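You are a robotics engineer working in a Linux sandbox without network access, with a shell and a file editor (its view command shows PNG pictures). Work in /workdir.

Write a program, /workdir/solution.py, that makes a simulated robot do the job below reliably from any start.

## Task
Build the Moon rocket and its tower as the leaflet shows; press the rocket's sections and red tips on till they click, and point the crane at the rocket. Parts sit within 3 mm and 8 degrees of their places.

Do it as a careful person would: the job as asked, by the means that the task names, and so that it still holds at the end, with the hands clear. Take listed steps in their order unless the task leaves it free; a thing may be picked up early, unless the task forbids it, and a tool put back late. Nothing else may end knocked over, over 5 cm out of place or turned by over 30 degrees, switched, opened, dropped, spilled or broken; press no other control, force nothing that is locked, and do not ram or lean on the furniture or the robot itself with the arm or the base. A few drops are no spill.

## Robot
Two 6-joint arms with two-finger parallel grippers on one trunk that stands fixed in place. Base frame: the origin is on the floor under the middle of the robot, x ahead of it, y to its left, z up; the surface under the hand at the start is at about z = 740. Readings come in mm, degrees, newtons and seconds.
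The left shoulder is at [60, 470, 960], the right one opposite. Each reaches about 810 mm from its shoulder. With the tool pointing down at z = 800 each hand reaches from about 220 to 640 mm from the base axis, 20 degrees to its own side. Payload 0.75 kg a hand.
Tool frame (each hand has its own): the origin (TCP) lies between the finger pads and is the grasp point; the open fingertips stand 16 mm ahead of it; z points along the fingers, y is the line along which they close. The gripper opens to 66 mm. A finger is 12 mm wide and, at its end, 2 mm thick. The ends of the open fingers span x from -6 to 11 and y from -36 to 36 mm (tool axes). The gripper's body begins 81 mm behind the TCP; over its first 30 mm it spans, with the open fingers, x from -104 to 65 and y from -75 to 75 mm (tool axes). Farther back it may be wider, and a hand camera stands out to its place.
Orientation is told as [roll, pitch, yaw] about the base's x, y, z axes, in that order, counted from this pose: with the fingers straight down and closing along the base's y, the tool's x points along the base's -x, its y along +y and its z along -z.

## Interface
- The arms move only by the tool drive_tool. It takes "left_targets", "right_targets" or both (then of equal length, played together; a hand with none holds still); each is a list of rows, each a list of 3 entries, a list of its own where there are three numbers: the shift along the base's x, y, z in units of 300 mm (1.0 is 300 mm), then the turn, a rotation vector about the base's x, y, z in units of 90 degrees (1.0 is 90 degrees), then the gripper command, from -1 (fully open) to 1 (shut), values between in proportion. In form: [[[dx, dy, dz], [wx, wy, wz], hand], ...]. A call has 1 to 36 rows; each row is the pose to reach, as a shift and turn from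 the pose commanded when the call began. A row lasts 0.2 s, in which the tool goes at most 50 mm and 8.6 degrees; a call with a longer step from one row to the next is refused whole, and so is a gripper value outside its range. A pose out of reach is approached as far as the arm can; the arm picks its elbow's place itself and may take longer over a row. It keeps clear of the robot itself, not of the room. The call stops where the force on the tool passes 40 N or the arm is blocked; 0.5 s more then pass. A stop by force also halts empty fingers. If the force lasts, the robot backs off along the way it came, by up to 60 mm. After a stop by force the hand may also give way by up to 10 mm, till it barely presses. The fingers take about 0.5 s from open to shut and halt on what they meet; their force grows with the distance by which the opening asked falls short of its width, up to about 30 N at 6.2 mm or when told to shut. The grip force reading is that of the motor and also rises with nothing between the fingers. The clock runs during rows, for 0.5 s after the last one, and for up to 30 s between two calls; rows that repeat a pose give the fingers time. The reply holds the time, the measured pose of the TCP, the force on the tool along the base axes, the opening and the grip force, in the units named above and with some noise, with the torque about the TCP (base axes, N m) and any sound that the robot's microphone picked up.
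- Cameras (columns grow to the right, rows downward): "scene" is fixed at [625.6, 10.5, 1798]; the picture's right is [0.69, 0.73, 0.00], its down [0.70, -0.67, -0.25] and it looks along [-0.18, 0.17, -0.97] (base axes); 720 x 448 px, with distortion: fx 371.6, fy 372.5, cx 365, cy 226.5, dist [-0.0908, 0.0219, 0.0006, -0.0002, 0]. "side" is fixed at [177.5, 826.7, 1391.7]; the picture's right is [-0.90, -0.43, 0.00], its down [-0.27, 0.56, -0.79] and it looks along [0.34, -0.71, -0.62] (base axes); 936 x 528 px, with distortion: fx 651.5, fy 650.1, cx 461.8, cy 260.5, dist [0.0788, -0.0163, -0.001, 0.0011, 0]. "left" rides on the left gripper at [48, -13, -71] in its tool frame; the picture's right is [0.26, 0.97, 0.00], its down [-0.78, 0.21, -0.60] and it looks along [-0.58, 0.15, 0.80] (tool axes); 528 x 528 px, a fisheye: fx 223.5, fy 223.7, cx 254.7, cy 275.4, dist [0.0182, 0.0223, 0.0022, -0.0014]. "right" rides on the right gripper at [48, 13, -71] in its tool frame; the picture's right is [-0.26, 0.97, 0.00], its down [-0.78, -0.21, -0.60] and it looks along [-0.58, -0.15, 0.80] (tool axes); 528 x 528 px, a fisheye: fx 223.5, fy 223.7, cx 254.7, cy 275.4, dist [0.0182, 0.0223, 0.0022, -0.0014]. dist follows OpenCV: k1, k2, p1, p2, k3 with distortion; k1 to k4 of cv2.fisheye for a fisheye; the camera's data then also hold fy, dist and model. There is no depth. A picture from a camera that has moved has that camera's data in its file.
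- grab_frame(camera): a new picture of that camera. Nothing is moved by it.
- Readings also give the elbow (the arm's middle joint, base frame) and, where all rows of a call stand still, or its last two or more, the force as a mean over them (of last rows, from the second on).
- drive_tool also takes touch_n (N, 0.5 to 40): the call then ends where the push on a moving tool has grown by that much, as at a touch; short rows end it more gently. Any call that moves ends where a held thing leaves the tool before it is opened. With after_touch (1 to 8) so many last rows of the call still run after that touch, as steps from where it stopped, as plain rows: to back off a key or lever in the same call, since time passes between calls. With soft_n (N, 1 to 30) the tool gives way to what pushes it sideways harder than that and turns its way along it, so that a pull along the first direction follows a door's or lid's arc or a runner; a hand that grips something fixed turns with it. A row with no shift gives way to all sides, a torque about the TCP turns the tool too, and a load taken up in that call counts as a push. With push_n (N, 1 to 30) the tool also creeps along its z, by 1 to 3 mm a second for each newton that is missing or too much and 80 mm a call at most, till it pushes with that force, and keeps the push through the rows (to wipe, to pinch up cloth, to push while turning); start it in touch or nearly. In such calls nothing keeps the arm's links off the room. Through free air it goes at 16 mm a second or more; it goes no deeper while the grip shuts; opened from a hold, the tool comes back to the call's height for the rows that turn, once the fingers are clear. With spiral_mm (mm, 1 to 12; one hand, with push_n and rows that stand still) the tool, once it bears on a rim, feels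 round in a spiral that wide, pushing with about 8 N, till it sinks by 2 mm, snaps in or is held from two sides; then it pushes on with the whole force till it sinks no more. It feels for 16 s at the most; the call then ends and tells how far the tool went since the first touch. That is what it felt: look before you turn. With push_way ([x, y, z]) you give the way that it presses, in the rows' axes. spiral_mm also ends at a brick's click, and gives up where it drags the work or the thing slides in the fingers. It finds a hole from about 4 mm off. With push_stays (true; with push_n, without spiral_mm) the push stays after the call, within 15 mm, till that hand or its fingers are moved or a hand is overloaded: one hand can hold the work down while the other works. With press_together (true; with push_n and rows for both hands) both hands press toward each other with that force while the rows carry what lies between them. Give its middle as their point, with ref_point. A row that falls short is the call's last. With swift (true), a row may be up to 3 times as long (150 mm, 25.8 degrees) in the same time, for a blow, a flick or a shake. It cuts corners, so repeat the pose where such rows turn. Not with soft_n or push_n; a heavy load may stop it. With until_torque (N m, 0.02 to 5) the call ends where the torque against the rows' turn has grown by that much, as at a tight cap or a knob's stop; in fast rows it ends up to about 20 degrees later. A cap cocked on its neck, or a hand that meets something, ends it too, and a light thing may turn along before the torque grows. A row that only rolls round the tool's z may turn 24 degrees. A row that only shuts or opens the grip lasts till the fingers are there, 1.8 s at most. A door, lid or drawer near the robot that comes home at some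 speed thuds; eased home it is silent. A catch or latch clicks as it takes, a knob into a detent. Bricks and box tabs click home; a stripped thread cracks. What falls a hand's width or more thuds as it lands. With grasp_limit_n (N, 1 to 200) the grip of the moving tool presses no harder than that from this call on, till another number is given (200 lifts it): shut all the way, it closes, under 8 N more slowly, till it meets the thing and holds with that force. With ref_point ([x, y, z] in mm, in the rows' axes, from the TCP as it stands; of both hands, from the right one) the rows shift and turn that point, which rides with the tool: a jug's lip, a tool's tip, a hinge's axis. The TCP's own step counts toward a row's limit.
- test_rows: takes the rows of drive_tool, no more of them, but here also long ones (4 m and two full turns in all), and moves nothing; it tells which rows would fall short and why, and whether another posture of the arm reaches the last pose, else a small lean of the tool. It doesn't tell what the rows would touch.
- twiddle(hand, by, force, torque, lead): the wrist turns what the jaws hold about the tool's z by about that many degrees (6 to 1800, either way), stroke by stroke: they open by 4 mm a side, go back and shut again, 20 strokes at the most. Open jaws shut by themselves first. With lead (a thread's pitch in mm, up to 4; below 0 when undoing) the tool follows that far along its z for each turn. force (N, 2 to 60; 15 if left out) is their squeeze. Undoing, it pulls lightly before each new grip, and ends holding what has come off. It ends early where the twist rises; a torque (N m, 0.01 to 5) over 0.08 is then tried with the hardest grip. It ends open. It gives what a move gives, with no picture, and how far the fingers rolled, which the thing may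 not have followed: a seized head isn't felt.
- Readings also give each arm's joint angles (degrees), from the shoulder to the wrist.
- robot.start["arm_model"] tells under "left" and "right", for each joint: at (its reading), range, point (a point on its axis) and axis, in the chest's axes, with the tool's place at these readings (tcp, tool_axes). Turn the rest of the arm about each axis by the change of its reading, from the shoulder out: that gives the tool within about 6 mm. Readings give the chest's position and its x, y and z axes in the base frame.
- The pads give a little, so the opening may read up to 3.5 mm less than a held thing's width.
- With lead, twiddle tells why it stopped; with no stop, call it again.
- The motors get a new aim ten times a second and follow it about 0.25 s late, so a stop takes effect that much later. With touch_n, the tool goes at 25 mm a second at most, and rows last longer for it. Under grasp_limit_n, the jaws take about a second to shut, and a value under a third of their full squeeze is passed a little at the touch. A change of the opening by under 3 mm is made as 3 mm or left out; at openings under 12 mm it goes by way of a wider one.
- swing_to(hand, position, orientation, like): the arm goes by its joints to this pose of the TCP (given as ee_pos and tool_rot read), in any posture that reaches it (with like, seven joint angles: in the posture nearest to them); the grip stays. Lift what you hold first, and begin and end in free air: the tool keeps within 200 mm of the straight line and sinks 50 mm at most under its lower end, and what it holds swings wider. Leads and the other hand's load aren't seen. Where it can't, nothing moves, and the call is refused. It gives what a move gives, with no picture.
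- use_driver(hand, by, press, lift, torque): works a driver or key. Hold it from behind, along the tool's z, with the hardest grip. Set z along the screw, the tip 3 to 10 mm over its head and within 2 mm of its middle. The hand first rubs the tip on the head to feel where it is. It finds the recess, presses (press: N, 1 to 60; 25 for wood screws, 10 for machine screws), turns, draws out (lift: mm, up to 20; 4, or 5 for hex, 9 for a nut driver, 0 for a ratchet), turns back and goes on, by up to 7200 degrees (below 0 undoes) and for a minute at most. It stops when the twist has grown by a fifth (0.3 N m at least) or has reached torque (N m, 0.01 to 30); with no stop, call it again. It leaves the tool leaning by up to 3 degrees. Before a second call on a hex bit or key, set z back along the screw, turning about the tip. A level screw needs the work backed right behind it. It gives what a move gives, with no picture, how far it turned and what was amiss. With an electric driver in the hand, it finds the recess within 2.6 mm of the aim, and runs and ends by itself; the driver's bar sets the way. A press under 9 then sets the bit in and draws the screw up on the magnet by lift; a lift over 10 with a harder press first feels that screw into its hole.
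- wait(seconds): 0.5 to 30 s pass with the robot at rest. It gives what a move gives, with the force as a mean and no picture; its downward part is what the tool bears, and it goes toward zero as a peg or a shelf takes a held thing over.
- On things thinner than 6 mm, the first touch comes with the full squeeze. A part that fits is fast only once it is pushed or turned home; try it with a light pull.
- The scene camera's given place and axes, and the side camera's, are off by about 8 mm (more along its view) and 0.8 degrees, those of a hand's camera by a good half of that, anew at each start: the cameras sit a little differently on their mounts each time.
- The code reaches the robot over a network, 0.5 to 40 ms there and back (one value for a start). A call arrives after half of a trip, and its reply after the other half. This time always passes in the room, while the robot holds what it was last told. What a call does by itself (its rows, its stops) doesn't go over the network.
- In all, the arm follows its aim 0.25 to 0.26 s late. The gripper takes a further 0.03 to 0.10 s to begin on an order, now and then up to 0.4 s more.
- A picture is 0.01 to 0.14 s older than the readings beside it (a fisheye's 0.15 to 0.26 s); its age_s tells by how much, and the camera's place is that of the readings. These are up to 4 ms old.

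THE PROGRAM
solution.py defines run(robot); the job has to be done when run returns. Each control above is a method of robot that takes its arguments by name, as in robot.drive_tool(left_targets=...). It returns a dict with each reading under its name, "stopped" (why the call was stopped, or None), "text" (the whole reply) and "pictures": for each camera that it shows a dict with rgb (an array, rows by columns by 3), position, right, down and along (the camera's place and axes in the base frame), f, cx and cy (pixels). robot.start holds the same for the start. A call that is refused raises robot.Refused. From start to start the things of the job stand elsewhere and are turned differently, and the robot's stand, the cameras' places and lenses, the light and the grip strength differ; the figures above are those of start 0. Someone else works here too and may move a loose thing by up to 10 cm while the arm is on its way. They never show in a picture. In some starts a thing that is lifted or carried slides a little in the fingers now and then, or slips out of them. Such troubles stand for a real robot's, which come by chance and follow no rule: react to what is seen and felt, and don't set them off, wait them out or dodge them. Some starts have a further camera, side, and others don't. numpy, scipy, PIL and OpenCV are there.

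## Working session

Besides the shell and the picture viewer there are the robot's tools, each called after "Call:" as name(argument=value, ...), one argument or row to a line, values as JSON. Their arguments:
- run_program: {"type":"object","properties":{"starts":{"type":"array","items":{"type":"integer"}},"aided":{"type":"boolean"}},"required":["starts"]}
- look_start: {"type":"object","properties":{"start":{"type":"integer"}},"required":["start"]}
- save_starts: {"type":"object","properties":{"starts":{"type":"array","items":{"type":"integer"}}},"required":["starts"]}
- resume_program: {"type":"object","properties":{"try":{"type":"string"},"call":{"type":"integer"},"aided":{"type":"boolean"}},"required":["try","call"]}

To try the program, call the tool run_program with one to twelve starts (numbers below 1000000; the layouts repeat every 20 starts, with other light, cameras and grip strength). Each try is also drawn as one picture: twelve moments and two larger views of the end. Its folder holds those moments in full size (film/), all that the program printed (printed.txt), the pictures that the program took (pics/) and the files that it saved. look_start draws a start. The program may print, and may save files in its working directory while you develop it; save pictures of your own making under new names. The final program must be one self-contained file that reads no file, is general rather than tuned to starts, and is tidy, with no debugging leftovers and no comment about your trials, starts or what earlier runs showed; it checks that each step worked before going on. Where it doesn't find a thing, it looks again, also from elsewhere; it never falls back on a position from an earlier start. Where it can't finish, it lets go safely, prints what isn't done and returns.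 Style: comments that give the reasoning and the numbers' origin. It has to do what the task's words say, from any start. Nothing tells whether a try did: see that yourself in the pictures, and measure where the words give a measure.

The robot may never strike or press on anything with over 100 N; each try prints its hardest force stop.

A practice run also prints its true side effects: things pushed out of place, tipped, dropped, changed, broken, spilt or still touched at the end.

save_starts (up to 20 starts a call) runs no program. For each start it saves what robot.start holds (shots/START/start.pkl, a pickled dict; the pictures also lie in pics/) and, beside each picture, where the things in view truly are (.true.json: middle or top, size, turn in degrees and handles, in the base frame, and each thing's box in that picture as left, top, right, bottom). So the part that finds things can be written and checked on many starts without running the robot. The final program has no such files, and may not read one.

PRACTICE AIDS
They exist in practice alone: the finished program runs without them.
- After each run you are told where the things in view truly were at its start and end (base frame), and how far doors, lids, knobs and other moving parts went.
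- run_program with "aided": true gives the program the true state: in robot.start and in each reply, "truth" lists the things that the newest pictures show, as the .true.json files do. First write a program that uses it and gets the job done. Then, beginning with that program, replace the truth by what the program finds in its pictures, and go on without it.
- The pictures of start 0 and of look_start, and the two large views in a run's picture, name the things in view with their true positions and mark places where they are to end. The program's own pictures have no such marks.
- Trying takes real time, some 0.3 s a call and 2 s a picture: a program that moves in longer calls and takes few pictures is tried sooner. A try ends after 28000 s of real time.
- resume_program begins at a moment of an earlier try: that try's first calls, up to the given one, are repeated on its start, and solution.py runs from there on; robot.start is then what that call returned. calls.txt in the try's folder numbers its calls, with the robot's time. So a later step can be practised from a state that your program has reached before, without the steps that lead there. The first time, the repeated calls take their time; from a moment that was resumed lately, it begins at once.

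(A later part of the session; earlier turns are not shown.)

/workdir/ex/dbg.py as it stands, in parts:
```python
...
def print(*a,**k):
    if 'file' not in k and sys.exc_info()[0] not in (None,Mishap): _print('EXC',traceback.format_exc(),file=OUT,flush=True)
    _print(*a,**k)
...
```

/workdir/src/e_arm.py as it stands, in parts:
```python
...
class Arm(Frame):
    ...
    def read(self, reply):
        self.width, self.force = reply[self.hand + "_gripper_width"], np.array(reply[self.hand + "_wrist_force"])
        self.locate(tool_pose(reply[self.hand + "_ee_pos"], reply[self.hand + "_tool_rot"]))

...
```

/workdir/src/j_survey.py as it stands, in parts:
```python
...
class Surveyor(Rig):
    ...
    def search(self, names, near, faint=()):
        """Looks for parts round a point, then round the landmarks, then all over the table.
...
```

```bash
cd /workdir && cp -r src old/src_047 && cat src/i_steps.py src/k_build.py | head -330
```

```text
# ------------------------------------------------------------------ the leaflet

class Step:
    """One part's place: its pose on the part of an earlier step (base; None is the pad).

    entry is the height above that place at which the part first meets its peg or slot,
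    and aside how far along the base's x it must keep from that place on its way down."""

    def __init__(self, title, name, base, local, entry, clicks=False, aside=0.0):
        self.title, self.name, self.base, self.local = title, name, base, local
        self.entry, self.clicks, self.aside = entry, clicks, aside
        self.part, self.fast = None, False  # what is in this place, and whether it has clicked

    def ground(self, pad):
        return self.base.part if self.base else pad

    def station(self, pad):
        return Station(self.ground(pad).T @ self.local, self.entry + 8, self)


def leaflet_steps():
    """The leaflet's steps in its order; the steps within one inner list may come in any order."""
    tail = Step("tail section", "tail", None, upright(ROCKET_X, 0, PAD_TOP, 45), 9.9)
    fins = [Step("fin", "fin", tail, turn("z", yaw) @ shift(FIN_RADIUS), 34.2) for yaw in (0, 90, 180, 270)]
    first = Step("first stage", "first", tail, shift(z=34.2), 8.9, True)
    # A booster stands only 1.4 mm from the tail, and would land on its rim if it came straight down.
    boosters = [Step("booster", "booster", None, shift(ROCKET_X + side * BOOSTER_OFFSET, 0, PAD_TOP), 11.9,
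                     aside=side * 7) for side in (-1, 1)]
    tips = [Step("red tip", "tip", booster, shift(z=99.1), 7.8, True) for booster in boosters]
    ring = Step("black ring", "ring", first, shift(z=80.4), 8.9, True)
    second = Step("second stage", "second", ring, shift(z=16.2), 9.0, True)
    third = Step("third stage", "third", second, shift(z=56.6), 8.8, True)
    capsule = Step("capsule", "capsule", third, shift(z=39.6), 7.8, True)
    escape = Step("escape tower", "escape", capsule, shift(z=27.3), 6.6, True)
    lower = Step("lower tower section", "tower", None, shift(TOWER_X, 0, PAD_TOP), 11.9)
    upper = Step("upper tower section", "tower", lower, shift(z=100.2), 11.8)
    crane = Step("crane", "crane", upper, shift(z=100.2), 11.8)  # its jib is along the pad's x, toward the rocket
    return [[tail], fins, [first], boosters, tips, [ring], [second], [third], [capsule], [escape],
            [lower], [upper], [crane]]


def rehearse(outlines, pad, trays, loose, obstacles):
    """What each step would cost with the pad at some place, worked out on copies of the parts; 20 stands for no way."""
    loose = [Body(part.name, part.shape, part.T) for part in loose]
    bodies, costs = [pad, *trays, *loose, *obstacles], []
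    for group in leaflet_steps():
        while goals := [step.station(pad) for step in group if step.part is None]:
            cost, leg, part = next_carry(outlines, [pad, *trays], bodies, loose, goals)
            goal = leg.goal if leg else goals[0]
            goal.step.part, part.T = part, goal.T
            loose.remove(part)
            costs.append(min(cost, 20))
    return np.array(costs)
# ------------------------------------------------------------------ building

class Builder(Surveyor):
    ROUNDS = 12  # carries and mishaps that one step may take before the job is given up
    HARDEST = 36  # N; push fits take up to about 25, and the joints' friction some more

    def __init__(self, robot):
        super().__init__(robot)
        self.groups = leaflet_steps()
        self.origin, self.taken_at = None, None  # the held part's pose and the hand's when it was gripped
        self.balked = False  # whether setting this part down has been broken off once
        self.arranged = np.eye(4)  # where the pad was when its place was last judged
        self.shaken = False  # whether there is a sign that something built has come apart

    def heard(self, words):
        return re.findall(words, " ".join(self.sounds))

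    def clicked(self):
        """Whether the last sound of a joint was that of closing."""
        return self.heard("snap|click|pop")[-1:] not in ([], ["pop"])

    def sprung(self):
        """Whether a joint has popped open with no click to make up for it, besides that of the part being pressed."""
        return len(self.heard("pop")) >= max(len(self.heard("snap|click")), 1)

    def lose(self, part, why):
        if part not in self.lost:
            self.lost.append(part)
        return Mishap(f"the {part.name} {why}")

    # -------------------------------------------------------------- the pad

    def arrange_pad(self):
        """Draws the empty pad a little nearer or turns it, if a place on it is all but out of both hands' reach.

        It is moved no more than need be, and stays well within the 50 mm and 30 degrees that the task allows."""
        def costs(place):
            pad = Body("pad", self.pad.shape, place)
            return rehearse(list(self.outlines.values()), pad, self.trays, self.loose, self.obstacles)

        def clear(place):
            skin = apply(place, self.pad.shape.skin(10))
            return all(body.distance(skin).min() > 8 for body in self.things + self.obstacles if body is not self.pad)

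        here = self.pad.T
        best = costs(here), here
        # 7 is the cost of a second carry and an awkward posture, 11 that of a third carry as well.
        for bearable, far, angle in (7, 28, 20), (11, 42, 24):
            if best[0].max() > bearable:
                places = [shift(far * x, far * y) @ here @ turn("z", yaw)
                          for x, y in ((0, 0), (-1, 0), (-0.6, 0.8), (-0.6, -0.8)) for yaw in (0, angle, -angle)][1:]
                rivals = [(costs(place), place) for place in places if clear(place)]
                rival = min(rivals, key=lambda way: norm(way[0]), default=best)
                best = rival if norm(rival[0]) < norm(best[0]) - 1 else best
        if best[1] is not here:
            self.draw_pad(best[1])
        self.arranged = self.pad.T

    def draw_pad(self, place):
        """Slides the pad over the table by the rocket's square peg, which is 18.2 mm wide."""
        holds = [shift(ROCKET_X) @ on_tiptoe(turn("z", heading) @ turn("y", -tilt) @ TOOL_DOWN, PAD_TOP + 2.5)
                 for heading in range(45, 360, 90) for tilt in (0, 12, 24, 34, 43)]
        ends = np.array([shift(z=40) @ self.pad.T, place])
        arm, hold = min(itertools.product(self.arms, holds),
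                        key=lambda way: strain(way[0], ends @ way[1]).sum() + way[1][2, 2] * 3)
        self.work_with(arm)
        arm.opening = 36
        self.travel(arm, shift(z=40) @ self.pad.T @ hold)
        for height in (14, 0):
            self.look(self.shoot(arm))
            if self.pad in self.lost:
                raise Mishap("the pad has been moved")
            self.move(arm, shift(z=height) @ self.pad.T @ hold, 5, rest=2, free=height > 0)
        self.correct(arm, self.pad.T @ hold, 1.5, 3)
        self.grip(arm, 0)
        grasp, gripped = inverse(self.pad.T) @ arm.T, 14 < arm.width < 22
        if gripped:
            self.move(arm, place @ grasp, 3, rest=2, free=False)
            drawn = arm.T @ inverse(grasp)
            self.pad.T = self.arranged = upright(*drawn[:2, 3], TABLE_Z, yaw_of(drawn))
        self.grip(arm, 36)
        self.move(arm, shift(z=40) @ arm.T, 5)
        self.loosen(self.pad, 5)
        self.scout(arm, self.pad.T[:3, 3], self.VIEWS[1:3], (24, 9, 3), 2000)
        if not gripped or self.pad in self.lost:
            raise Mishap("the pad didn't come along")

    # -------------------------------------------------------------- taking a part

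    def sight(self, arm, part, doubt):
        """Makes sure that a loose part is still about where it was, and refines its pose."""
        before = part.local
        fit = self.look(self.shoot(arm), {part: resting_spread(part, doubt)}, (8 + 3 * doubt, 4), 600)
        share, count = fit.seen(part)
        if share < self.MISSED and count > 25:
            part.local = before
            raise self.lose(part, "isn't where it was")

    def recognise(self, arm, part):
        """Takes a first near look at a part, and at those round it.

        From afar a fin, or a part that lies, looks much the same at several headings, so these are all tried."""
        picture, before = self.shoot(arm), part.T
        share = self.look(picture, {part: resting_spread(part, 3)}, (17, 4), 600).seen(part)[0]
        rivals, middle = [(share + 0.03, part.T)], shift(*apply(before, self.finders[part.name].centre))
        for angle in range(30, 360, 30) if lies(part) else [180] * (part.name == "fin"):
            part.T = middle @ turn("z", angle) @ inverse(middle) @ before
            fit = Fit([picture], self.things, [part], {part: resting_spread(part, 3)}, reach=(17, 4), guesses=600)
            rivals.append((fit.seen(part)[0], part.T))
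        share, part.T = max(rivals, key=lambda rival: rival[0])
        if share < self.FOUND:
            part.T = before
            raise self.lose(part, "isn't where it was")
        if norm(gap(before, part.T)[3:]) > np.radians(25):
            raise Mishap(f"the {part.name} faces another way")
        self.check_on_others(picture, part)
        if any(body in self.loose and norm(body.T[:2, 3] - part.T[:2, 3]) < 200 for body in self.lost):
            raise Mishap(f"something near the {part.name} has been moved")

    def holds(self, arm):
        """The pads give by up to 3.5 mm, and empty fingers shut to about nothing."""
        return abs(arm.width + 1.5 - KINDS[arm.held.name].width) < 5 and arm.width > 1.2

    def inspect(self, arm, doubt, base=None):
        """Makes sure that the part is still in the fingers, and finds how it sits there and where its base is."""
        part, picture = arm.held, self.shoot(arm)
        if not self.holds(arm):
            raise Mishap(f"the {part.name} isn't in the fingers")
        before = part.local
        for size, reach, guesses, least in (doubt, (9, 3), 300, self.FOUND), (7, (30, 9, 3), 3000, self.MISSED):
            # The pads let it slide between them and swivel about their line, but little else.
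            free = {part: spread_about(arm.T @ GRIP_POINT, part.T, size, 0.3, size, 0.4, 1.5 * size, 0.4)}
            # A built part stands a little off its place, by the play of all joints below it.
            fit = self.look(picture, {**free, **({base: spread(0.4, 0.4, 0.2)} if base else {})}, reach, guesses)
            if fit.seen(part)[0] > least or fit.seen(part)[1] < 15:
                return fit
            part.local = before
        raise Mishap(f"the {part.name} has shifted in the fingers")

    def take(self, part, leg):
        arm, kind = leg.arm, KINDS[part.name]

        def above(height):
            return leaned(arm, shift(0, 0, height) @ part.T @ leg.hold, part.T[:3, 3] + (0, 0, height))

        part.T = part.T @ leg.spin
        arm.opening = kind.opening
        self.travel(arm, above(leg.rise + 25))
        self.recognise(arm, part)
        self.move(arm, above(leg.rise), 8, rest=2)
        self.sight(arm, part, 1)
        self.correct(arm, above(leg.rise), (kind.opening - kind.width) / 5, 4)
        try:
            self.move(arm, above(1), 5, rest=2, free=False, touch_n=14)
            # Friction may keep the hand up to 6 mm high; a fingertip that lands on the part keeps it 11 or more.
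            if arm.T[2, 3] > above(9)[2, 3]:
                raise self.lose(part, "was in the fingers' way")
            self.sight(arm, part, 0.6)
        except Mishap:
            self.move(arm, shift(0, 0, leg.rise) @ arm.T, 5, free=False)
            raise
        self.correct(arm, above(0), 1.5)
        self.grip(arm, 0, kind.force)
        if part.parent in self.trays:  # the light tray follows a part that the fingers pull aside, above all a fin
            self.loosen(part.parent, 3 if part.name == "fin" else 1.5)
        self.origin, self.taken_at, self.balked, arm.held = part.T, arm.T, False, part
        part.attach(arm)
        # Shutting has centred the part between the fingers and squared it to them.
        miss = gap(inverse(leg.hold @ GRIP_POINT), inverse(GRIP_POINT) @ part.local)
        swivel = GRIP_POINT @ pose(axes=rotation((0, miss[4], 0))) @ inverse(leg.hold @ GRIP_POINT)
        grip = (leg.hold @ GRIP_POINT)[:3, 3]
        part.local = shift(*(apply(part.local, grip) - apply(swivel, grip)) * (1, 0, 1)) @ swivel
        if not self.holds(arm):
            self.release(arm, self.origin, None, leg.rise)
            raise self.lose(part, "wasn't gripped")
        self.move(arm, leaned(arm, shift(0, 0, 20) @ arm.T, part.T[:3, 3] + (0, 0, 20)), 5, rest=2)
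        self.inspect(arm, 1.2)

    # -------------------------------------------------------------- putting it down

    def let_go(self, arm, T, parent):
        """Opens the fingers; the part is then taken to be at T."""
        part, arm.held = arm.held, None
        self.grip(arm, KINDS[part.name].opening)
        part.attach(parent)
        part.T = T

    def release(self, arm, T, parent, rise):
        """Lets go of the part and lifts the fingers clear of it."""
        self.let_go(arm, T, parent)
        self.move(arm, leaned(arm, shift(0, 0, rise) @ arm.T, T[:3, 3] + (0, 0, rise)), 5, rest=2)

    def price(self, arm, place, rise):
        """How awkward it is to bring the held part down to a pose as it now sits in the fingers (inf: impossible)."""
        part, outline = arm.held, self.outlines[arm]
        tools = [shift(0, 0, height) @ place @ inverse(part.local) for height in (3, rise)]
        others = [body for body in self.things + self.obstacles if body is not part]
        room = min(outline.room(arm.angles(tool), KINDS[part.name].opening, others) for tool in tools)
        return strain(arm, np.array(tools)).max() + 8 * (1 - min(room, 1)) ** 2 if room > outline.LEAST / 2 else np.inf

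    def set_down(self, arm, spot, rise):
        part = arm.held

        def above(height):
            return leaned(arm, shift(0, 0, height) @ spot @ inverse(part.local), spot[:3, 3] + (0, 0, height))

        self.travel(arm, above(25))
        with contextlib.suppress(Mishap):  # it is lowered till it bears, however it sits
            self.inspect(arm, 2.5)
        self.move(arm, above(5), 6)
        self.correct(arm, above(5), 2, 1)
        self.move(arm, above(-2), 1.5, free=False)
        landed = part.T[2, 3]
        self.press(arm, above(0), 8, lambda: part.T[2, 3] < spot[2, 3] + 1)
        # The hand's height is known to within 5 mm, so a part that stays higher has met something.
        if min(landed, part.T[2, 3]) > spot[2, 3] + 5.5 and not self.balked:
            self.balked = True
            self.bumps.append(Body("bump", part.shape, spot))
            self.move(arm, above(25), 5)
            raise Mishap(f"there is something under the {part.name}")
        self.release(arm, pose((*part.T[:2, 3], spot[2, 3]), spot[:3, :3]), None, rise)
        self.settle_on_floor(part)
        self.sight(arm, part, 1.5)

    def put_away(self, arm):
        """Frees a hand after a mishap, by setting its part down where that is easiest."""
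        part, kind = arm.held, KINDS[arm.held.name]
        if not self.holds(arm):
            floor = floor_under(self.landmarks, part.T[None, :2, 3])[0][0]
            self.release(arm, upright(*part.T[:2, 3], floor), None, 10)
            self.lose(part, "has slipped out")
            return
        others = [body for body in self.things + self.obstacles + self.bumps if body is not part]
        spots = [rest.T @ spin for rest in resting_places(self.landmarks, others, kind) for spin in kind.spins]
        if self.pad in self.lost:  # it may be anywhere but on a tray
            spots = [spot for spot in spots if spot[2, 3] == TABLE_Z + TRAY_FLOOR]
        spots += [self.origin] * (part.name != "fin")  # a fin might miss its narrow holder
        spots.sort(key=lambda spot: strain(arm, spot @ inverse(part.local)) + norm(spot[:3, 3] - part.T[:3, 3]) / 300)
        rise = kind.shape.high[2] + 22 - inverse(part.local)[2, 3]
        # A part that can be stood nowhere is laid down however it sits, with the hand as it was when it took it.
        back = self.taken_at @ part.local
        back = shift(z=apply(self.origin, kind.skin)[:, 2].min() - apply(back, kind.skin)[:, 2].min()) @ back
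        self.set_down(arm, next((spot for spot in spots[:300] if self.price(arm, spot, rise) < 6), back), max(rise, 35))

    def mount(self, leg):
        """Brings the held part onto its peg or into its slot, presses it home and lets go."""
        arm, part, step = leg.arm, leg.arm.held, leg.station.step
        base, offset = step.ground(self.pad), np.zeros(2)

        def seat(aside=0.0):
            return base.T @ shift(aside) @ step.local @ leg.end_spin

        def above(height, aside=0.0):
            place = shift(*offset, height) @ seat(aside)
            return leaned(arm, place @ inverse(part.local), place[:3, 3])

        def height():
            return part.T[2, 3] - seat()[2, 3]

        def entered():
            # That is deeper than the bevels of peg and socket allow for a miss. A catch holds a part up to 4 mm high.
            return height() < max(step.entry - 3.2, 4.1)

        def look(doubt):
            fit = self.inspect(arm, doubt, base if step.base else None)
            if self.pad in self.lost:
                raise Mishap("the pad has been moved")
            if step.base and self.missed(fit, base):
                self.shaken = True
                raise Mishap(f"the {step.base.title} isn't in its place")

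        self.sounds.clear()
        self.travel(arm, above(step.entry + 25, step.aside))
        look(2.5)
        if self.price(arm, seat(), step.entry + 8) == np.inf:
            raise Mishap(f"the {part.name} sits too far askew in the fingers")
        self.move(arm, above(step.entry + 4, step.aside), 6, rest=2)
```

```bash
cd /workdir && cat src/i_steps.py src/k_build.py | tail -n +331
```

```text
        # A tall part sways in the fingers when it is stirred, and with its foot hidden its lean is seen a degree or
        # two off. So each further try also lands it a little ahead of the seat or behind it.
        for ahead, *radii in (0, 1.2), (-1.5, 1.2, 2.2), (1.5, 1.2, 2.2), (-3, 1.5, 2.8), (3, 1.5, 2.8), (0, 1.8, 3.5):
            look(0.8)
            offset[:] = ahead * np.cross(arm.T[:3, 1], (0, 0, 1))[:2]
            self.correct(arm, above(step.entry + 3.5), 0.9, 3)
            self.move(arm, above(step.entry - 6), 1.5, free=False)
            self.press(arm, above(0), 8, entered)
            for radius in radii:
                if not entered():
                    self.stir(arm, above(step.entry - 1), radius, 6)
                    self.press(arm, above(0), 8, entered)
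            if entered() and height() > 4.1:
                self.move(arm, above(0), 2.5, free=False)
                self.press(arm, above(0), 16, lambda: height() < 3.5)
            # The fits are loose: what is left of the way, the part slides by its own weight.
            if entered() and height() < 5.5:
                # A part that lands on its peg's rim can swivel in the fingers, which feels as if it had gone in.
                with contextlib.suppress(Mishap):  # a white part before a white one may show too few edges to tell
                    self.inspect(arm, 3)
                if lean_of(part.T) < 9:
                    break
            self.move(arm, above(step.entry + 6), 3, rest=2, free=False)
        else:
            raise Mishap(f"the {step.title} didn't find its seat")
        self.loosen(self.pad, 0.7)
        tool = above(0)
        self.let_go(arm, seat(), base)
        if step.clicks:
            self.press_home(arm, part, tool)
        self.move(arm, leaned(arm, shift(0, 0, leg.end_rise) @ tool, part.T[:3, 3] + (0, 0, leg.end_rise)), 5, rest=2)
        self.confirm(arm, part, step)

    def press_home(self, arm, part, tool):
        """Presses a part on till it clicks: with the fingertips on its shoulder, since the pads slide at 15 N or so."""
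        kind = KINDS[part.name]
        height, opening = kind.neck
        play = max(kind.shape.distance(np.array([(0, opening / 2, height + 3.5)]))[0], 0)
        stance = on_tiptoe(inverse(part.T) @ tool, height)

        def poised(clear):
            place = shift(0, 0, clear) @ part.T
            return leaned(arm, place @ stance, place[:3, 3])

        def done():
            return self.clicked() and not self.sprung() or arm.T[2, 3] < poised(-7.5)[2, 3]

        for _ in range(5):
            if self.clicked():
                break
            self.move(arm, poised(3.5), 5, rest=2)
            if self.missed(self.look(self.shoot(arm), {part: spread(0.5, 0.5, 0.5)}), part):
                break
            self.correct(arm, poised(3.5), 1.2, 3)
            self.grip(arm, opening, kind.force)
            if play:
                self.correct(arm, poised(3.5), 1.5)
                self.move(arm, poised(-1.5), 1.5, free=False)
            # Pushing down from where the fingertips have landed bends the stack least, unless they hold its neck aside.
            aside = (inverse(arm.T) @ poised(0))[1, 3]
            line = arm.T @ shift(y=aside - np.clip(aside, -play, play))
            # A wider shoulder forgives more. Fingers that have squeezed themselves up a tip's cone would slide off it.
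            if norm((line - poised(0))[:2, 3]) < 1.5 + 0.07 * opening and arm.T[2, 3] < poised(7)[2, 3]:
                self.press(arm, line, self.HARDEST, done)
            self.grip(arm, kind.opening)

    def confirm(self, arm, part, step):
        """Looks whether a part that was let go is in its place; if not, it counts as loose again.

        From above, a picture tells a height only to some 7 mm; the finer test was the one by touch."""
        seat = part.local
        share, count = self.look(self.shoot(arm), {part: spread(1, 1, 3, 1, 1)}, (14, 3), 600).seen(part)
        if count > 25 and share < self.MISSED:
            raise self.lose(part, "isn't in its place")
        if step.clicks and self.clicked():
            step.fast = True
        elif gap(seat, part.local)[2] > 10:
            raise Mishap(f"the {step.title} isn't home")
        part.local, step.part = step.local, part
        self.loose.remove(part)

    def mend(self, step):
        """Presses home a part in the midst of the stack, whose joint doesn't close under a push from the top.

        The hand comes in from the side, below the rest of the stack, and pushes by the friction of its hardest grip."""
        part, kind = step.part, KINDS[step.name]
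        others = [body for body in self.things + self.obstacles if body is not part]
        tools = (part.T @ kind.spins[:, None] @ kind.holds).reshape(-1, 1, 4, 4)
        ways = itertools.product(self.arms, tools @ np.array([shift(z=-back) for back in (70, 35, 0)]))
        for arm, way in sorted(ways, key=lambda option: strain(*option).max()):
            if strain(arm, way).max() > 8:
                raise Mishap(f"the {step.title} is out of both hands' reach")
            if all(self.outlines[arm].room(arm.angles(tool), OPEN, others, between=part) > 0.9 for tool in way):
                break
        self.work_with(arm)
        arm.opening, holds = OPEN, inverse(part.T) @ way
        self.travel(arm, way[0])
        for hold in holds[1:]:
            if self.missed(self.look(self.shoot(arm), {part: spread(0.5, 0.5, 0.5)}), part) or self.pad in self.lost:
                self.shaken = True
                raise Mishap(f"the {step.title} isn't in its place")
            self.move(arm, part.T @ hold, 5, rest=2)
        self.correct(arm, part.T @ holds[2], 1, 3)
        self.grip(arm, 0)
        for lift in 0, 6, 6:  # a stuck part gets a fresh start
            line = arm.T
            self.move(arm, shift(z=lift) @ line, 1.5, free=False)
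            self.move(arm, line, 1.5, free=False)
            self.press(arm, line, self.HARDEST, lambda: self.clicked() or arm.T[2, 3] < line[2, 3] - 4)
            if self.clicked():
                break
        step.fast = self.clicked()
        self.grip(arm, OPEN)
        self.move(arm, part.T @ holds[0], 5, rest=2)

    # -------------------------------------------------------------- the whole job

    def audit(self):
        """Looks the built parts over. One that is gone counts as loose again, and so does what stood on it."""
        middle = self.pad.T[:3, 3]
        pictures = self.scout(self.nearest_arm(middle), middle, ((330, -30, 25), (330, 30, 25)))
        self.shaken, gone = self.pad in self.lost, []
        if self.shaken:
            raise Mishap("the pad has been moved")
        for step in itertools.chain(*self.groups):
            if step.part:
                fit = Fit(pictures, self.things, [step.part], {step.part: spread(1, 1, 1)}, reach=(5, 3))
                fit.undo()
                if self.missed(fit, step.part) or step.base in gone:
                    gone.append(step)
                    self.loose.append(step.part)
                    self.lost.append(step.part)
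                    step.part, step.fast = None, False
        if gone:
            raise Mishap(f"the {gone[0].title} isn't in its place any more")

    def advance(self, steps, chance):
        """Makes one carry toward any of these steps."""
        if not any(part.name == steps[0].name for part in self.loose):
            self.search([steps[0].name], self.pad.T[:3, 3])
        for part in filter(lies, self.loose):  # the fingertips have barely room beside a small part that lies
            self.settle_on_floor(part)
        _, leg, part = next_carry(list(self.outlines.values()), self.landmarks, self.things + self.obstacles,
                                  self.loose, [step.station(self.pad) for step in steps], self.bumps, chance)
        if leg is None:
            raise self.lose(part, "can't be brought to its place by either hand")
        self.work_with(leg.arm)
        self.take(part, leg)
        if leg.station.step:
            self.mount(leg)
        else:
            self.set_down(leg.arm, leg.station.T @ leg.end_spin, leg.end_rise)

    def free_hands(self):
        for arm in self.arms:
            if arm.held:
                self.put_away(arm)

    def due(self):
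        """The steps that may come next."""
        return next(filter(None, ([step for step in group if step.part is None] for group in self.groups)), [])

    def build(self):
        rounds, surveyed = collections.Counter(), False
        # The whole stack's leverage bears on its lowest joint, so that is the one to pop open at a jerk.
        lowest = next(step for step in itertools.chain(*self.groups) if step.clicks)
        for arm in self.arms:
            self.take_command(arm)
        while True:
            task = tuple(self.due())
            rounds[task] += 1
            if rounds[task] > self.ROUNDS:
                raise Mishap("one step has failed too often")
            try:
                self.free_hands()
                # When a step keeps failing, one part may have been taken for another.
                surveyed &= rounds[task] != self.ROUNDS // 2
                if not surveyed:
                    self.survey()
                    surveyed = True
                self.recover()
                self.shaken |= bool(self.heard("thud"))
                lowest.fast &= not self.sprung()
                self.sounds.clear()
                if self.shaken or not self.due():
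                    self.audit()
                if lowest.part and not lowest.fast and rounds[lowest] < 3:
                    rounds[lowest] += 1
                    self.mend(lowest)
                    continue
                if not self.due():
                    return
                if not self.built() and rounds[task] < 5 and norm((self.pad.T - self.arranged)[:3, 3]) > 15:
                    self.arrange_pad()
                self.advance(self.due(), 0.4 * max(rounds[task] - 3, 0))
            except Mishap as mishap:
                print(f"Trying again: {mishap}.")
            except self.robot.Refused as refusal:  # the command may have drifted from what it is taken to be
                print(f"Trying again: {refusal}.")
                for arm in self.arms:
                    self.take_command(arm)
            except Exception as error:  # a fit that breaks down, say; what is known of the table is then in doubt
                print(f"Trying again: {error!r}.")
                surveyed = False

    def withdraw(self):
        """Sets down what is held and takes both hands clear, as far as that can be done."""
        for action in [self.free_hands] + [functools.partial(self.park, arm) for arm in self.arms]:
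                action()


def run(robot):
    builder = Builder(robot)
    try:
        builder.build()
    except Mishap as mishap:
        print(f"Giving up: {mishap}.")
    builder.withdraw()
    undone = [step.title + (" (no click was heard)" if step.part else "")
              for step in itertools.chain(*builder.groups) if step.part is None or step.clicks and not step.fast]
    print("Not done: " + ", ".join(undone) if undone else "The rocket and its tower are built.")
```

```bash
cd /workdir && cat src/c_models.py src/f_rig.py
```

```text
# ------------------------------------------------------------------ the kit
# Dimensions are measured from pictures of the kit. A part's origin is the middle of its foot.

TABLE_Z, TRAY_FLOOR, PAD_TOP = 740.0, 4.0, 22.0
WORK_AREA = (200.0, -650.0), (800.0, 650.0)  # the corners of what the arms can reach of the table
ROCKET_X, TOWER_X, BOOSTER_OFFSET = 40.0, -75.0, 44.5  # along the pad's length
FIN_RADIUS = 41.2  # from the rocket's axis to the middle of a fin whose rail is in its slot


def round_peg(z0, z1, radius, bevel=0.8):
    return lathe((z0, radius), (z1 - bevel, radius, "white"), (z1, radius - bevel, "white"))


def square_peg(z0, z1, half, paint, place=np.eye(4)):
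    rings = (half, z0), (half, z1 - 1), (half - 1, z1)
    return Hull(apply(place, [(a * r, b * r, z) for a in (-1, 1) for b in (-1, 1) for r, z in rings]), paint)


def pad_shape():
    z = PAD_TOP
    solids = [box(-114, 114, -74.3, 74.3, 0, z, "slate", "grey"), Cone(z, z + 0.02, 36.7, 36.7, "slate", x=ROCKET_X),
              Hull(apply(upright(ROCKET_X, 0, z, 45), box(-9.1, 9.1, -9.1, 9.1, 0, 9.9, "white").corners), "white"),
              box(TOWER_X - 7, TOWER_X + 7, -7, 7, z, z + 11.9, "white")]
    solids += [Cone(z, z + 11.9, 5.9, 5.9, "white", x=ROCKET_X + side * BOOSTER_OFFSET) for side in (-1, 1)]
    lines = [(*circle(ROCKET_X, 0, z, 65.8), YELLOW_LINE)]
    lines += [(*segment((k * 230 / 12, -71, z), (k * 230 / 12, 71, z), 4), DARK_LINE) for k in range(-5, 6)]
    lines += [(*segment((-111, k * 150 / 8, z), (111, k * 150 / 8, z), 4), DARK_LINE) for k in range(-3, 4)]
    return Shape(solids, lines, doubt=0.25)


def tray_shape(paint):
    solids = [box(-136, 136, -106, 106, 0.6, TRAY_FLOOR, paint)]
    for yaw, (out, along) in zip((0, 90, 180, 270), ((140, 110), (110, 140)) * 2):
        rim = (out - 0.6, 0.5), (out - 0.2, 8.6), (out - 3.5, 8.6), (out - 5, 0.5)
        corners = [(x, side * (along - 11), z) for x, z in rim for side in (-1, 1)]
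        solids.append(Hull(apply(turn("z", yaw), corners), paint))
    return Shape(solids, rounded=True, doubt=0.7)


def leaflet_shape():
    """A card that faces its -x and leans back by 30 degrees over its foot plate."""
    card = [(x + thick, y, z) for x, z in ((0, 0), (151, 262)) for y in (-211, 211) for thick in (0, 2)]
    return Shape([Hull(card, "white"), box(2, 148, -211, 211, 0, 2, "white")], rounded=True, doubt=2.0)


def stand_shape():
    """The plate that both arms are bolted to."""
    return Shape([box(-400, 185, -650, 650, 700, 835, "unknown")])


def tail_shape():
    """The four T-slots are drawn as dark inlays."""
    solids = lathe((0, 30.1), (32.2, 30.1, "mirror"), (34.2, 28.1, "mirror", "white")) + round_peg(34.2, 43.1, 12.1)
    profile = (18.4, 0), (30.12, 0), (30.12, 32.2), (28.1, 34.22), (18.4, 34.22)
    neck = [(x, y, z) for y in (-2.33, 2.33) for x, z in profile]
    for yaw in (0, 90, 180, 270):
        solids += [box(13.8, 18.4, -4.3, 4.3, 33, 34.22, "slot", yaw=yaw), Hull(apply(turn("z", yaw), neck), "slot")]
    return Shape(solids)


def fin_shape():
    profile = (-23.1, 0), (27.1, 0), (27.1, 16.9), (5.2, 33.2), (-23.1, 33.2)
    plate = [(x, y, z) for y in (-1.9, 1.9) for x, z in profile]
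    return Shape([Hull(plate, "red"), box(-27.1, -23.1, -3.9, 3.9, 0, 33.2, "red")])


def tower_shape():
    return Shape([box(-13.2, 13.2, -13.2, 13.2, z0, z1, paint)
                  for z0, z1, paint in ((0, 14, "red"), (14, 97.3, "lattice"), (97.3, 100.2, "red"))]
                 + [square_peg(100.2, 112, 6.9, "red")])


def crane_shape():
    return Shape([box(-13, 13, -13, 13, 0, 29.8, "yellow"), box(-29.9, -13, -8.8, 8.8, 14.4, 28.5, "grey"),
                  box(13, 79.3, -4.2, 4.2, 20.4, 29, "yellow")])


def finger_shapes(side):
    """The blade and the knuckle of a finger, from its inner face at the tip; side is the sign of its y."""
    def blade(z):
        back = 16 - z
        return [(x, side * y, z) for x in (7.4 + 0.198 * back, -2.4 - 0.354 * back)
                for y in (0.25 + 0.095 * back, 2.2 + 0.428 * back)]

    knuckle = [(x, side * y, z) for y in (5.5, 31)
               for x, z in ((19, -37), (29, -43), (31, -53), (26, -63), (22, -85), (-26, -85), (-30, -54), (10, -54))]
    return Shape([Hull(blade(16) + blade(-55), "hand")], rounded=True), Shape([Hull(knuckle, "hand")])


FINGERS = {side: finger_shapes(side) for side in (-1, 1)}
# The outline of the last 12 mm of a blade, seen along the line of closing.
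FINGER_END = np.array([(x, 0, z) for points, _ in FINGERS[1][0].solids[0].creases for x, _, z in points if z > 4])
RAIL = Shape([box(-35, 20, -80, 80, -103, -74, "hand")])  # what the fingers slide on
SHAPES = {
    "tail": tail_shape(),
    "fin": fin_shape(),
    "first": Shape(lathe((0, 25.1), (75.7, 25.1, "white"), (80.4, 25.1, "mirror", "white"))
                   + round_peg(80.4, 89.3, 11.9)),
    "booster": Shape(lathe((0, 13), (12.6, 13, "mirror"), (99.1, 13, "white")) + round_peg(99.1, 106.9, 7),
                     [(*circle(0, 0, z, 13), DARK_LINE) for z in (35.6, 59.7, 83.8)]),
    "tip": Shape(lathe((0, 12.9), *((z, r, "red") for z, r in ((7.8, 12.9), (12.7, 12.55), (17.6, 11.5), (22.4, 9.6),
                                                                (26.3, 7.6), (29.7, 5.2), (33.6, 1)))), rounded=True),
    "ring": Shape(lathe((0, 25.1), (16.2, 25.1, "black", "slate")) + round_peg(16.2, 25.2, 12.1)),
    "second": Shape(lathe((0, 25.1), (8.6, 25.1, "white"), (13.2, 25.1, "orange"), (44.4, 25.1, "white"),
                          (56.6, 17.6, "white")) + round_peg(56.6, 65.4, 9)),
    "third": Shape(lathe((0, 17.5), (7, 17.5, "black"), (28.1, 17.5, "white"), (39.6, 12.6, "white"))
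                   + round_peg(39.6, 47.4, 7), [(*circle(0, 0, 25.9, 17.5), DARK_LINE)]),
    "capsule": Shape(lathe((0, 12.5), (17.6, 12.5, "mirror"), (27.3, 7.4, "mirror", "steel"))
                     + round_peg(27.3, 33.9, 3.7, 0.5)),
    "escape": Shape(lathe((0, 7.4), (11.2, 7.4, "orange"))
                    + lathe((11.2, 5.8), (23.9, 5.8, "white"), (32.5, 1.2, "orange"))),
    "tower": tower_shape(),
    "crane": crane_shape(),
}
# ------------------------------------------------------------------ the robot and what it knows

class Rig:
    """Both arms and the things on the table, kept in step with the pictures.

    One covariance covers the errors of both arms and the places of the landmarks (pad and trays),
    so that every picture of a landmark also calibrates the arm that took it."""

    # mm along the arm and across it. Along, it is as stiff as 4 N/mm and its friction holds back up to about 10 N.
    # Across, it is ten times softer, and the waist's play alone takes up 2 mm or more.
    TRIM = np.array([3.5, 5.5])

    def __init__(self, robot):
        self.robot, self.reply, self.cut_short = robot, robot.start, False
        self.arms = [Arm(hand, robot.start) for hand in ("left", "right")]
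        self.sounds = []
        self.begin_with([])

    def take_command(self, arm):
        """Rows count from the commanded pose, which no reading tells; a swing to a pose just above makes it known."""
        place, angles = np.add(self.reply[arm.hand + "_ee_pos"], (0, 0, 15)), list(self.reply[arm.hand + "_tool_rot"])
        with contextlib.suppress(self.robot.Refused):  # the guess at the command is good to some mm, so it will do
            self.reply = self.robot.swing_to(hand=arm.hand, position=list(place), orientation=angles,
                                             like=list(self.reply[arm.hand + "_joint angles"]))
            arm.read(self.reply)
            arm.take_over(tool_pose(place, angles), sure=True)

    def begin_with(self, landmarks):
        """Starts afresh from landmarks that were seen from afar, and may all be up to 25 mm off the same way."""
        self.things, self.landmarks, size = list(landmarks), landmarks, len(Arm.DOUBT)
        self.states = {arm: k * size + np.arange(size) for k, arm in enumerate(self.arms)}
        self.states.update({body: 2 * size + 3 * k + np.arange(3) for k, body in enumerate(landmarks)})
        self.covariance = np.diag(np.r_[Arm.DOUBT, Arm.DOUBT, np.zeros(3 * len(landmarks))] ** 2)
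        self.covariance[2 * size:, 2 * size:] = np.kron(np.ones((len(landmarks),) * 2), np.diag([12, 12, 0]) ** 2)
        for body in landmarks:
            self.loosen(body, 5)

    def loosen(self, landmark, doubt):
        """Allows for a landmark having shifted by doubt (mm), and turned by as much at 150 mm from its middle."""
        self.covariance[self.states[landmark], self.states[landmark]] += np.square([doubt, doubt, doubt / 150])

    def forget(self, arm, way):
        """The remainder of an arm's error is another one after a way (mm) of 150 or so.

        The other errors are let to wander a little too, or many pictures from one place would make them too sure."""
        states, kept = self.states[arm][Arm.REMAINDER], np.exp(-(way / 150) ** 2)
        arm.error[Arm.REMAINDER] *= kept
        arm.bias *= 0.5 + kept / 2
        self.covariance[states] *= kept
        self.covariance[:, states] *= kept
        self.covariance[states, states] += (1.02 - kept ** 2) * Arm.DOUBT[Arm.REMAINDER] ** 2
        self.covariance[self.states[arm], self.states[arm]] += (0.004 * Arm.DOUBT) ** 2

    def shoot(self, arm):
        picture = Picture(self.robot.grab_frame(camera=arm.hand)["pictures"][arm.hand])
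        arm.locate(picture.read @ inverse(arm.given_mount))
        return arm.mounted(picture)

    def fit(self, picture, wanted, free=None, reach=(6, 3), guesses=0):
        """Fits the arms, the landmarks and the free things to a picture; accept() or undo() must follow."""
        root = np.linalg.cholesky(self.covariance)
        linked = {arm: arm.sensitivity() @ root[self.states[arm]] for arm in self.arms}
        linked.update({body: np.eye(6)[:, [0, 1, 5]] @ root[self.states[body]] for body in self.landmarks})
        return Fit([picture], self.things, wanted, free or {}, linked, reach, guesses)

    def accept(self, fit):
        root, size = np.linalg.cholesky(self.covariance), len(self.covariance)
        self.covariance = root @ np.linalg.inv(fit.information)[:size, :size] @ root.T
        for arm in self.arms:
            arm.error += root[self.states[arm]] @ fit.x[:size]
            arm.locate()

    def drive(self, arm, poses, rest=0, **options):
        """Commands poses, in as many calls as it takes; a stop ends them."""
        poses, start = poses + poses[-1:] * rest, arm.T
        for first in range(0, len(poses), 36):
            batch = poses[first:first + 36]
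            self.reply = self.robot.drive_tool(**{arm.hand + "_targets": [arm.row(T) for T in batch]}, **options)
            arm.command = batch[-1]
            self.sounds += [line for line in self.reply["text"].splitlines() if line.startswith("heard")]
            self.cut_short = bool(self.reply["stopped"]) or "out of reach" in self.reply["text"]
            if self.cut_short:
                break
        for each in self.arms:
            each.read(self.reply)
        if self.cut_short:  # the robot then holds the hand where it is, by a command that can only be guessed
            arm.take_over(arm.chain.frames(arm.q + arm.lead(arm.q, 0))[2], sure=False)
        step = gap(start, arm.T)
        self.forget(arm, norm(step[:3]) + 200 * norm(step[3:]))
        arm.locate()

    def follow(self, arm, path, rest=1, free=True, **options):
        """Runs through joint angles. A way that ends in free air tells how far the command must lead the joints."""
        self.drive(arm, arm.commands(path), rest, **options)
        if free and not self.cut_short:
            # Most of what one move misses by is chance, so only a part of it is learned.
            arm.bias += 0.45 * (arm.chain.angles(arm.command) - arm.q - arm.lead(arm.q, arm.slack) - arm.bias)

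    def move(self, arm, goal, stride=20, rest=1, free=True, **options):
        self.follow(arm, arm.line(arm.T, goal, stride), rest, free, **options)

    def grip(self, arm, opening, force=200):
        arm.opening = opening
        self.drive(arm, [arm.command], 2, grasp_limit_n=force)

    def bear(self, arm, line, force):
        """Commands the hand onto the upright through a pose, at its present height, pushing down with a force (N)."""
        q = arm.angles(shift(0, 0, arm.T[2, 3] - line[2, 3]) @ line)
        steps = np.linspace(arm.chain.angles(arm.command), q + arm.lead(q, 0) + force * arm.yielding(), 4)[1:]
        self.drive(arm, [arm.chain.frames(step)[2] for step in steps], 1)

    def press(self, arm, line, most, done):
        """Pushes down along the upright through a pose, harder and harder up to most (N) or until done(), and lets up.

        As the push changes, the joints' friction lets the hand stray by some mm, and the stack leans with it.
        A click then jerks the stack and unlatches a joint below, so each stray is made up for before the next step."""
        trim, force, axes = np.zeros(2), 0, rotation((0, 0, arm.q[0]))[:2, :2]

        def push():
            self.bear(arm, shift(*axes @ trim) @ line, force)
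            stray = (arm.T - line)[:2, 3] @ axes
            trim[:] = np.clip(trim - 0.8 * stray, -self.TRIM, self.TRIM)
            return norm(stray)

        # The robot would stop at a reading of 40 N.
        while force < most and not done() and norm(arm.force) < 34:
            force += 4
            for _ in range(3):
                if push() < 0.7 or done():
                    break
        while force > 0:
            trim *= max(force - 8, 0) / force
            force = max(force - 8, 0)
            push()

    def stir(self, arm, centre, radius, force):
        """Takes the tool out from a pose, round it and back while it bears down, for a part to drop into its hole."""
        angles = np.radians(np.arange(0, 481, 24))
        radii = radius * np.minimum(np.minimum(angles, angles[::-1]) / np.radians(72), 1)
        path = arm.angles(np.array([shift(r * np.cos(a), r * np.sin(a)) @ centre for a, r in zip(angles, radii)]))
        self.drive(arm, arm.commands(path, force), 1)
```

```bash
cd /workdir && for d in runs/03[5-8]_* runs/04[17]_*; do [ -f $d/log.txt ] && awk -v d=$d '/TAKE/{p=$4; t=$0} /PRESS_HOME/{inp=1;n=0;s=""} inp&&p=="tip"&&/grip 13/{n++; s=s" ["$6" "$8" "$9" "$10" "$11"]"} /CONFIRM/{ if(inp&&p=="tip"){split(t,a,"tilt "); print d,substr(a[2],1,3),n,s}; inp=0}' $d/log.txt; done | awk '$3>1' ; echo; for d in runs/03[5-8]_* runs/04[17]_*; do [ -f $d/log.txt ] && grep -c "TAKE tip" $d/log.txt; done | paste -sd+ | bc
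```

```text
runs/035_start74 0 g 0 
runs/036_start78 0 g 1  [21.6 [ 0.6 -0.9 1.4]]
runs/036_start78 12  2  [18.2 [ 1.5 -0.2 4.2]] [22.3 [-0.1 0.2 -2.5] ]
runs/037_start81 12  2  [17.3 [ 0.9 -2.2 5.7]] [21.4 [ 1.2 -1.2 -0.4]]
runs/037_start85 34  5  [12.2 [ 0.2 -0.1 0.7]] [13.3 [-1.2 1.8 -0.5] ] [12.5 [ 0.1 -0.3 0.1]] [12.7 [ 0.1 -1.1 0.1]] [12.7 [0. 0.3 0.1] ]
runs/037_start85 43  2  [13.1 [-0.4 0.6 4.7] ] [22.6 [-1.1 0.4 0.1] ]
runs/037_start87 12  2  [17.7 [2.1 2.6 6.9] ] [22.8 [-0.1 0.5 -1.6] ]
runs/038_start86 0 g 1  [23.7 [ 0.5 0.3 -2.2]]
runs/038_start86 -24 2  [15.9 [ 2.5 -2.3 5.4]] [19.2 [0.2 1. 0.6] ]
runs/038_start90 0 g 1  [21.1 [0. 0.5 0.2] ]
runs/038_start91 24  4  [12.2 [ 0.8 -0.6 5.7]] [15.6 [ 0.8 -1.8 4.7]] [12.6 [ 1.3 -1.6 7.5]] [22.8 [-1.3 0.8 -3.4] ]
runs/038_start92 0 g 2  [17.8 [ 0.8 -0.4 4.5]] [21.8 [-0.2 0.7 -0.8] ]
runs/041_start94 0 g 1  [21.8 [ 0.4 -1.1 -0.2]]
runs/041_start98 0 g 1  [20.9 [ 0.7 -1.1 1.4]]
runs/047_start106 0 g 1  [21.7 [ 0.4 -0.3 0.3]]
runs/047_start99 -24 4  [11.5 [ 3. -2.2 7.3]] [12.0 [ 0.2 -0.6 5.6]] [12.3 [1.2 0.3 6. ]] [22.4 [-2.1 0.5 -0.9] ]
bash: bc: command not found
```

```bash
cd /workdir && cat > tipw.py <<'E'
import sys,glob,re
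rows=[]
for d in sorted(glob.glob('runs/03[5-9]_*')+glob.glob('runs/04[1-9]_*')+glob.glob('runs/05*')):
    try: L=open(d+'/log.txt').read().split('\n')
    except: continue
    part=None;inp=False
    for i,l in enumerate(L):
        if ' TAKE ' in l: part=l.split()[3]; tilt=re.search(r'tilt (-?\d+)',l).group(1)
        if 'PRESS_HOME' in l and part=='tip': inp=True; att=[]; snap=False
        if inp and ' grip 13 ' in l:
            w=float(l.split('->')[1].split()[0]); att.append([w,l.split('[')[1].strip('] ').split()[-1],None,None,None])
        if inp and 'snap' in l: snap=True
        if inp and ' bear ' in l and att:
            f=int(l.split('bear')[1].split()[0]); z=l.split('off [')[1].split()[2]; w=l.split()[-1]
            if att[-1][2] is None or f>=att[-1][2]: att[-1][2:]=f,z,w
        if inp and 'CONFIRM' in l:
            inp=False; rows.append((att[-1][0] if att else -1,d[5:],tilt,snap,att))
for r in sorted(rows,key=lambda r:r[0]): print(*r)
E
python tipw.py
```

```text
-1 035_start64 105 True []
-1 035_start64 24 True []
-1 035_start73 62 True []
-1 035_start73 34 True []
-1 035_start74 62 True []
-1 035_start74 0 True []
-1 035_start75 90 True []
-1 035_start75 34 True []
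12.7 037_start85 34 False [[12.2, '0.7', 8, '-14.1', '12.3'], [13.3, '-0.5', 4, '-12.9', '13.3'], [12.5, '0.1', 8, '-12.5', '12.4'], [12.7, '0.1', 8, '-12.4', '12.7'], [12.7, '0.1', 4, '-11.1', '12.7']]
16.8 041_start95 34 True [[16.8, '2.6', 20, '-1.6', '16.5']]
18.8 036_start76 -24 True [[18.8, '2.9', 16, '-0.1', '17.4']]
18.9 047_start100 24 True [[18.9, '3.4', 20, '-0.6', '18.1']]
18.9 047_start102 12 True [[18.9, '1.8', 24, '-1.4', '18.8']]
19.1 038_start89 12 True [[19.1, '2.8', 20, '-1.1', '19.1']]
19.1 042_start107 -54 True [[19.1, '1.6', 16, '-2.4', '18.7']]
19.2 038_start86 -24 True [[15.9, '5.4', None, None, None], [19.2, '0.6', 20, '-0.5', '18.1']]
19.3 041_start96 24 True [[19.3, '2.2', 12, '-0.9', '19.0']]
19.7 041_start94 -43 True [[19.7, '2.5', 16, '-1.9', '19.5']]
19.9 042_start104 90 True [[19.9, '0.7', 20, '-2.5', '19.6']]
19.9 047_start106 12 True [[19.9, '1.8', 24, '-2.1', '19.9']]
20.0 037_start85 90 True [[20.0, '2.1', 24, '-2.7', '19.9']]
20.1 041_start98 12 True [[20.1, '1.3', 24, '-1.2', '19.8']]
20.2 037_start82 12 True [[20.2, '1.9', 28, '-1.4', '19.8']]
20.3 036_start79 62 True [[20.3, '-0.2', 16, '-1.3', '19.9']]
20.4 036_start76 -62 True [[20.4, '1.9', 20, '-1.4', '20.4']]
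20.7 037_start87 -54 True [[20.7, '-0.5', 16, '-1.2', '20.4']]
20.7 047_start99 75 True [[20.7, '0.5', 16, '-1.3', '20.7']]
20.9 036_start77 62 True [[20.9, '1.4', 16, '-2.5', '20.6']]
20.9 036_start77 43 True [[20.9, '-0.1', 16, '-1.6', '20.9']]
20.9 041_start93 62 True [[20.9, '1.3', 24, '-2.2', '20.6']]
20.9 041_start96 62 True [[20.9, '-0.7', 20, '-1.1', '20.7']]
20.9 041_start97 43 True [[20.9, '2.5', 24, '-2.7', '21.2']]
20.9 041_start98 0 True [[20.9, '1.4', 28, '-1.4', '20.5']]
21.0 041_start95 62 True [[21.0, '3.6', 20, '-4.2', '21.0']]
21.1 038_start83 -34 True [[21.1, '1.', 24, '-1.', '21.0']]
21.1 038_start90 0 True [[21.1, '0.2', 24, '-2.', '21.1']]
21.1 042_start103 -75 True [[21.1, '0.3', 20, '-1.5', '20.8']]
21.1 047_start102 -62 True [[21.1, '0.7', 20, '-1.6', '21.1']]
21.3 038_start83 -75 True [[21.3, '0.3', 20, '-2.3', '21.1']]
21.3 047_start101 90 True [[21.3, '0.3', 16, '-2.', '21.3']]
21.4 037_start81 12 True [[17.3, '5.7', None, None, None], [21.4, '-0.4', 24, '-1.1', '21.3']]
21.4 041_start97 -43 True [[21.4, '0.3', 24, '-1.4', '21.2']]
21.6 036_start78 0 True [[21.6, '1.4', 20, '-2.7', '21.4']]
21.6 037_start81 62 True [[21.6, '2.6', 16, '-1.8', '21.4']]
21.6 037_start82 -75 True [[21.6, '-1.', 20, '-1.5', '21.4']]
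21.6 047_start101 12 True [[21.6, '-2.1', 20, '-1.3', '21.6']]
21.6 047_start105 43 True [[21.6, '0.', 16, '-2.1', '21.6']]
21.7 038_start90 -43 True [[21.7, '0.2', 16, '-1.4', '21.7']]
21.7 047_start106 0 True [[21.7, '0.3', 20, '-1.9', '21.5']]
21.8 038_start92 0 True [[17.8, '4.5', None, None, None], [21.8, '-0.8', 20, '-1.1', '21.8']]
21.8 039_start107 -62 True [[21.8, '0.2', 16, '-2.4', '21.8']]
21.8 041_start94 0 True [[21.8, '-0.2', 20, '-1.1', '21.6']]
21.8 042_start108 -54 True [[21.8, '-0.2', 20, '-1.2', '21.5']]
21.8 047_start105 34 True [[21.8, '0.3', 24, '-2.1', '21.8']]
21.9 038_start91 75 True [[21.9, '0.', 20, '-1.5', '21.9']]
22.0 036_start79 -24 True [[22.0, '0.1', 28, '-1.9', '22.0']]
22.0 042_start103 34 True [[22.0, '0.5', 24, '-1.9', '22.0']]
22.0 042_start108 12 True [[22.0, '0.', 20, '-1.5', '22.0']]
22.1 037_start80 12 True [[22.1, '-0.', 20, '-1.6', '22.1']]
22.1 037_start80 -34 True [[22.1, '0.6', 24, '-1.9', '22.1']]
22.1 038_start89 62 True [[22.1, '-0.3', 20, '-1.', '22.1']]
22.1 038_start92 62 True [[22.1, '1.', 28, '-2.1', '22.1']]
22.1 041_start93 34 True [[22.1, '-0.', 16, '-1.3', '22.1']]
22.2 039_start107 43 True [[22.2, '-0.4', 20, '-1.7', '22.2']]
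22.2 042_start107 0 True [[22.2, '-0.', 20, '-1.5', '22.2']]
22.3 036_start78 12 True [[18.2, '4.2', None, None, None], [22.3, '-2.5', 24, '-1.7', '22.3']]
22.4 042_start104 24 True [[14.0, '6.1', None, None, None], [22.4, '-1.4', 24, '-3.5', '23.0']]
22.4 047_start99 -24 True [[11.5, '7.3', None, None, None], [12.0, '5.6', None, None, None], [12.3, '6.', None, None, None], [22.4, '-0.9', 16, '-1.6', '22.4']]
22.6 037_start85 43 True [[13.1, '4.7', None, None, None], [22.6, '0.1', 20, '-2.5', '22.6']]
22.8 037_start87 12 True [[17.7, '6.9', None, None, None], [22.8, '-1.6', 20, '-1.3', '22.5']]
22.8 038_start91 24 True [[12.2, '5.7', None, None, None], [15.6, '4.7', None, None, None], [12.6, '7.5', None, None, None], [22.8, '-3.4', 20, '-1.7', '22.8']]
22.8 039_start108 12 True [[22.8, '-0.5', 20, '-1.4', '22.8']]
22.9 047_start100 12 True [[22.9, '-0.4', 24, '-1.3', '22.9']]
23.7 038_start86 0 True [[23.7, '-2.2', 16, '-1.9', '23.3']]
```

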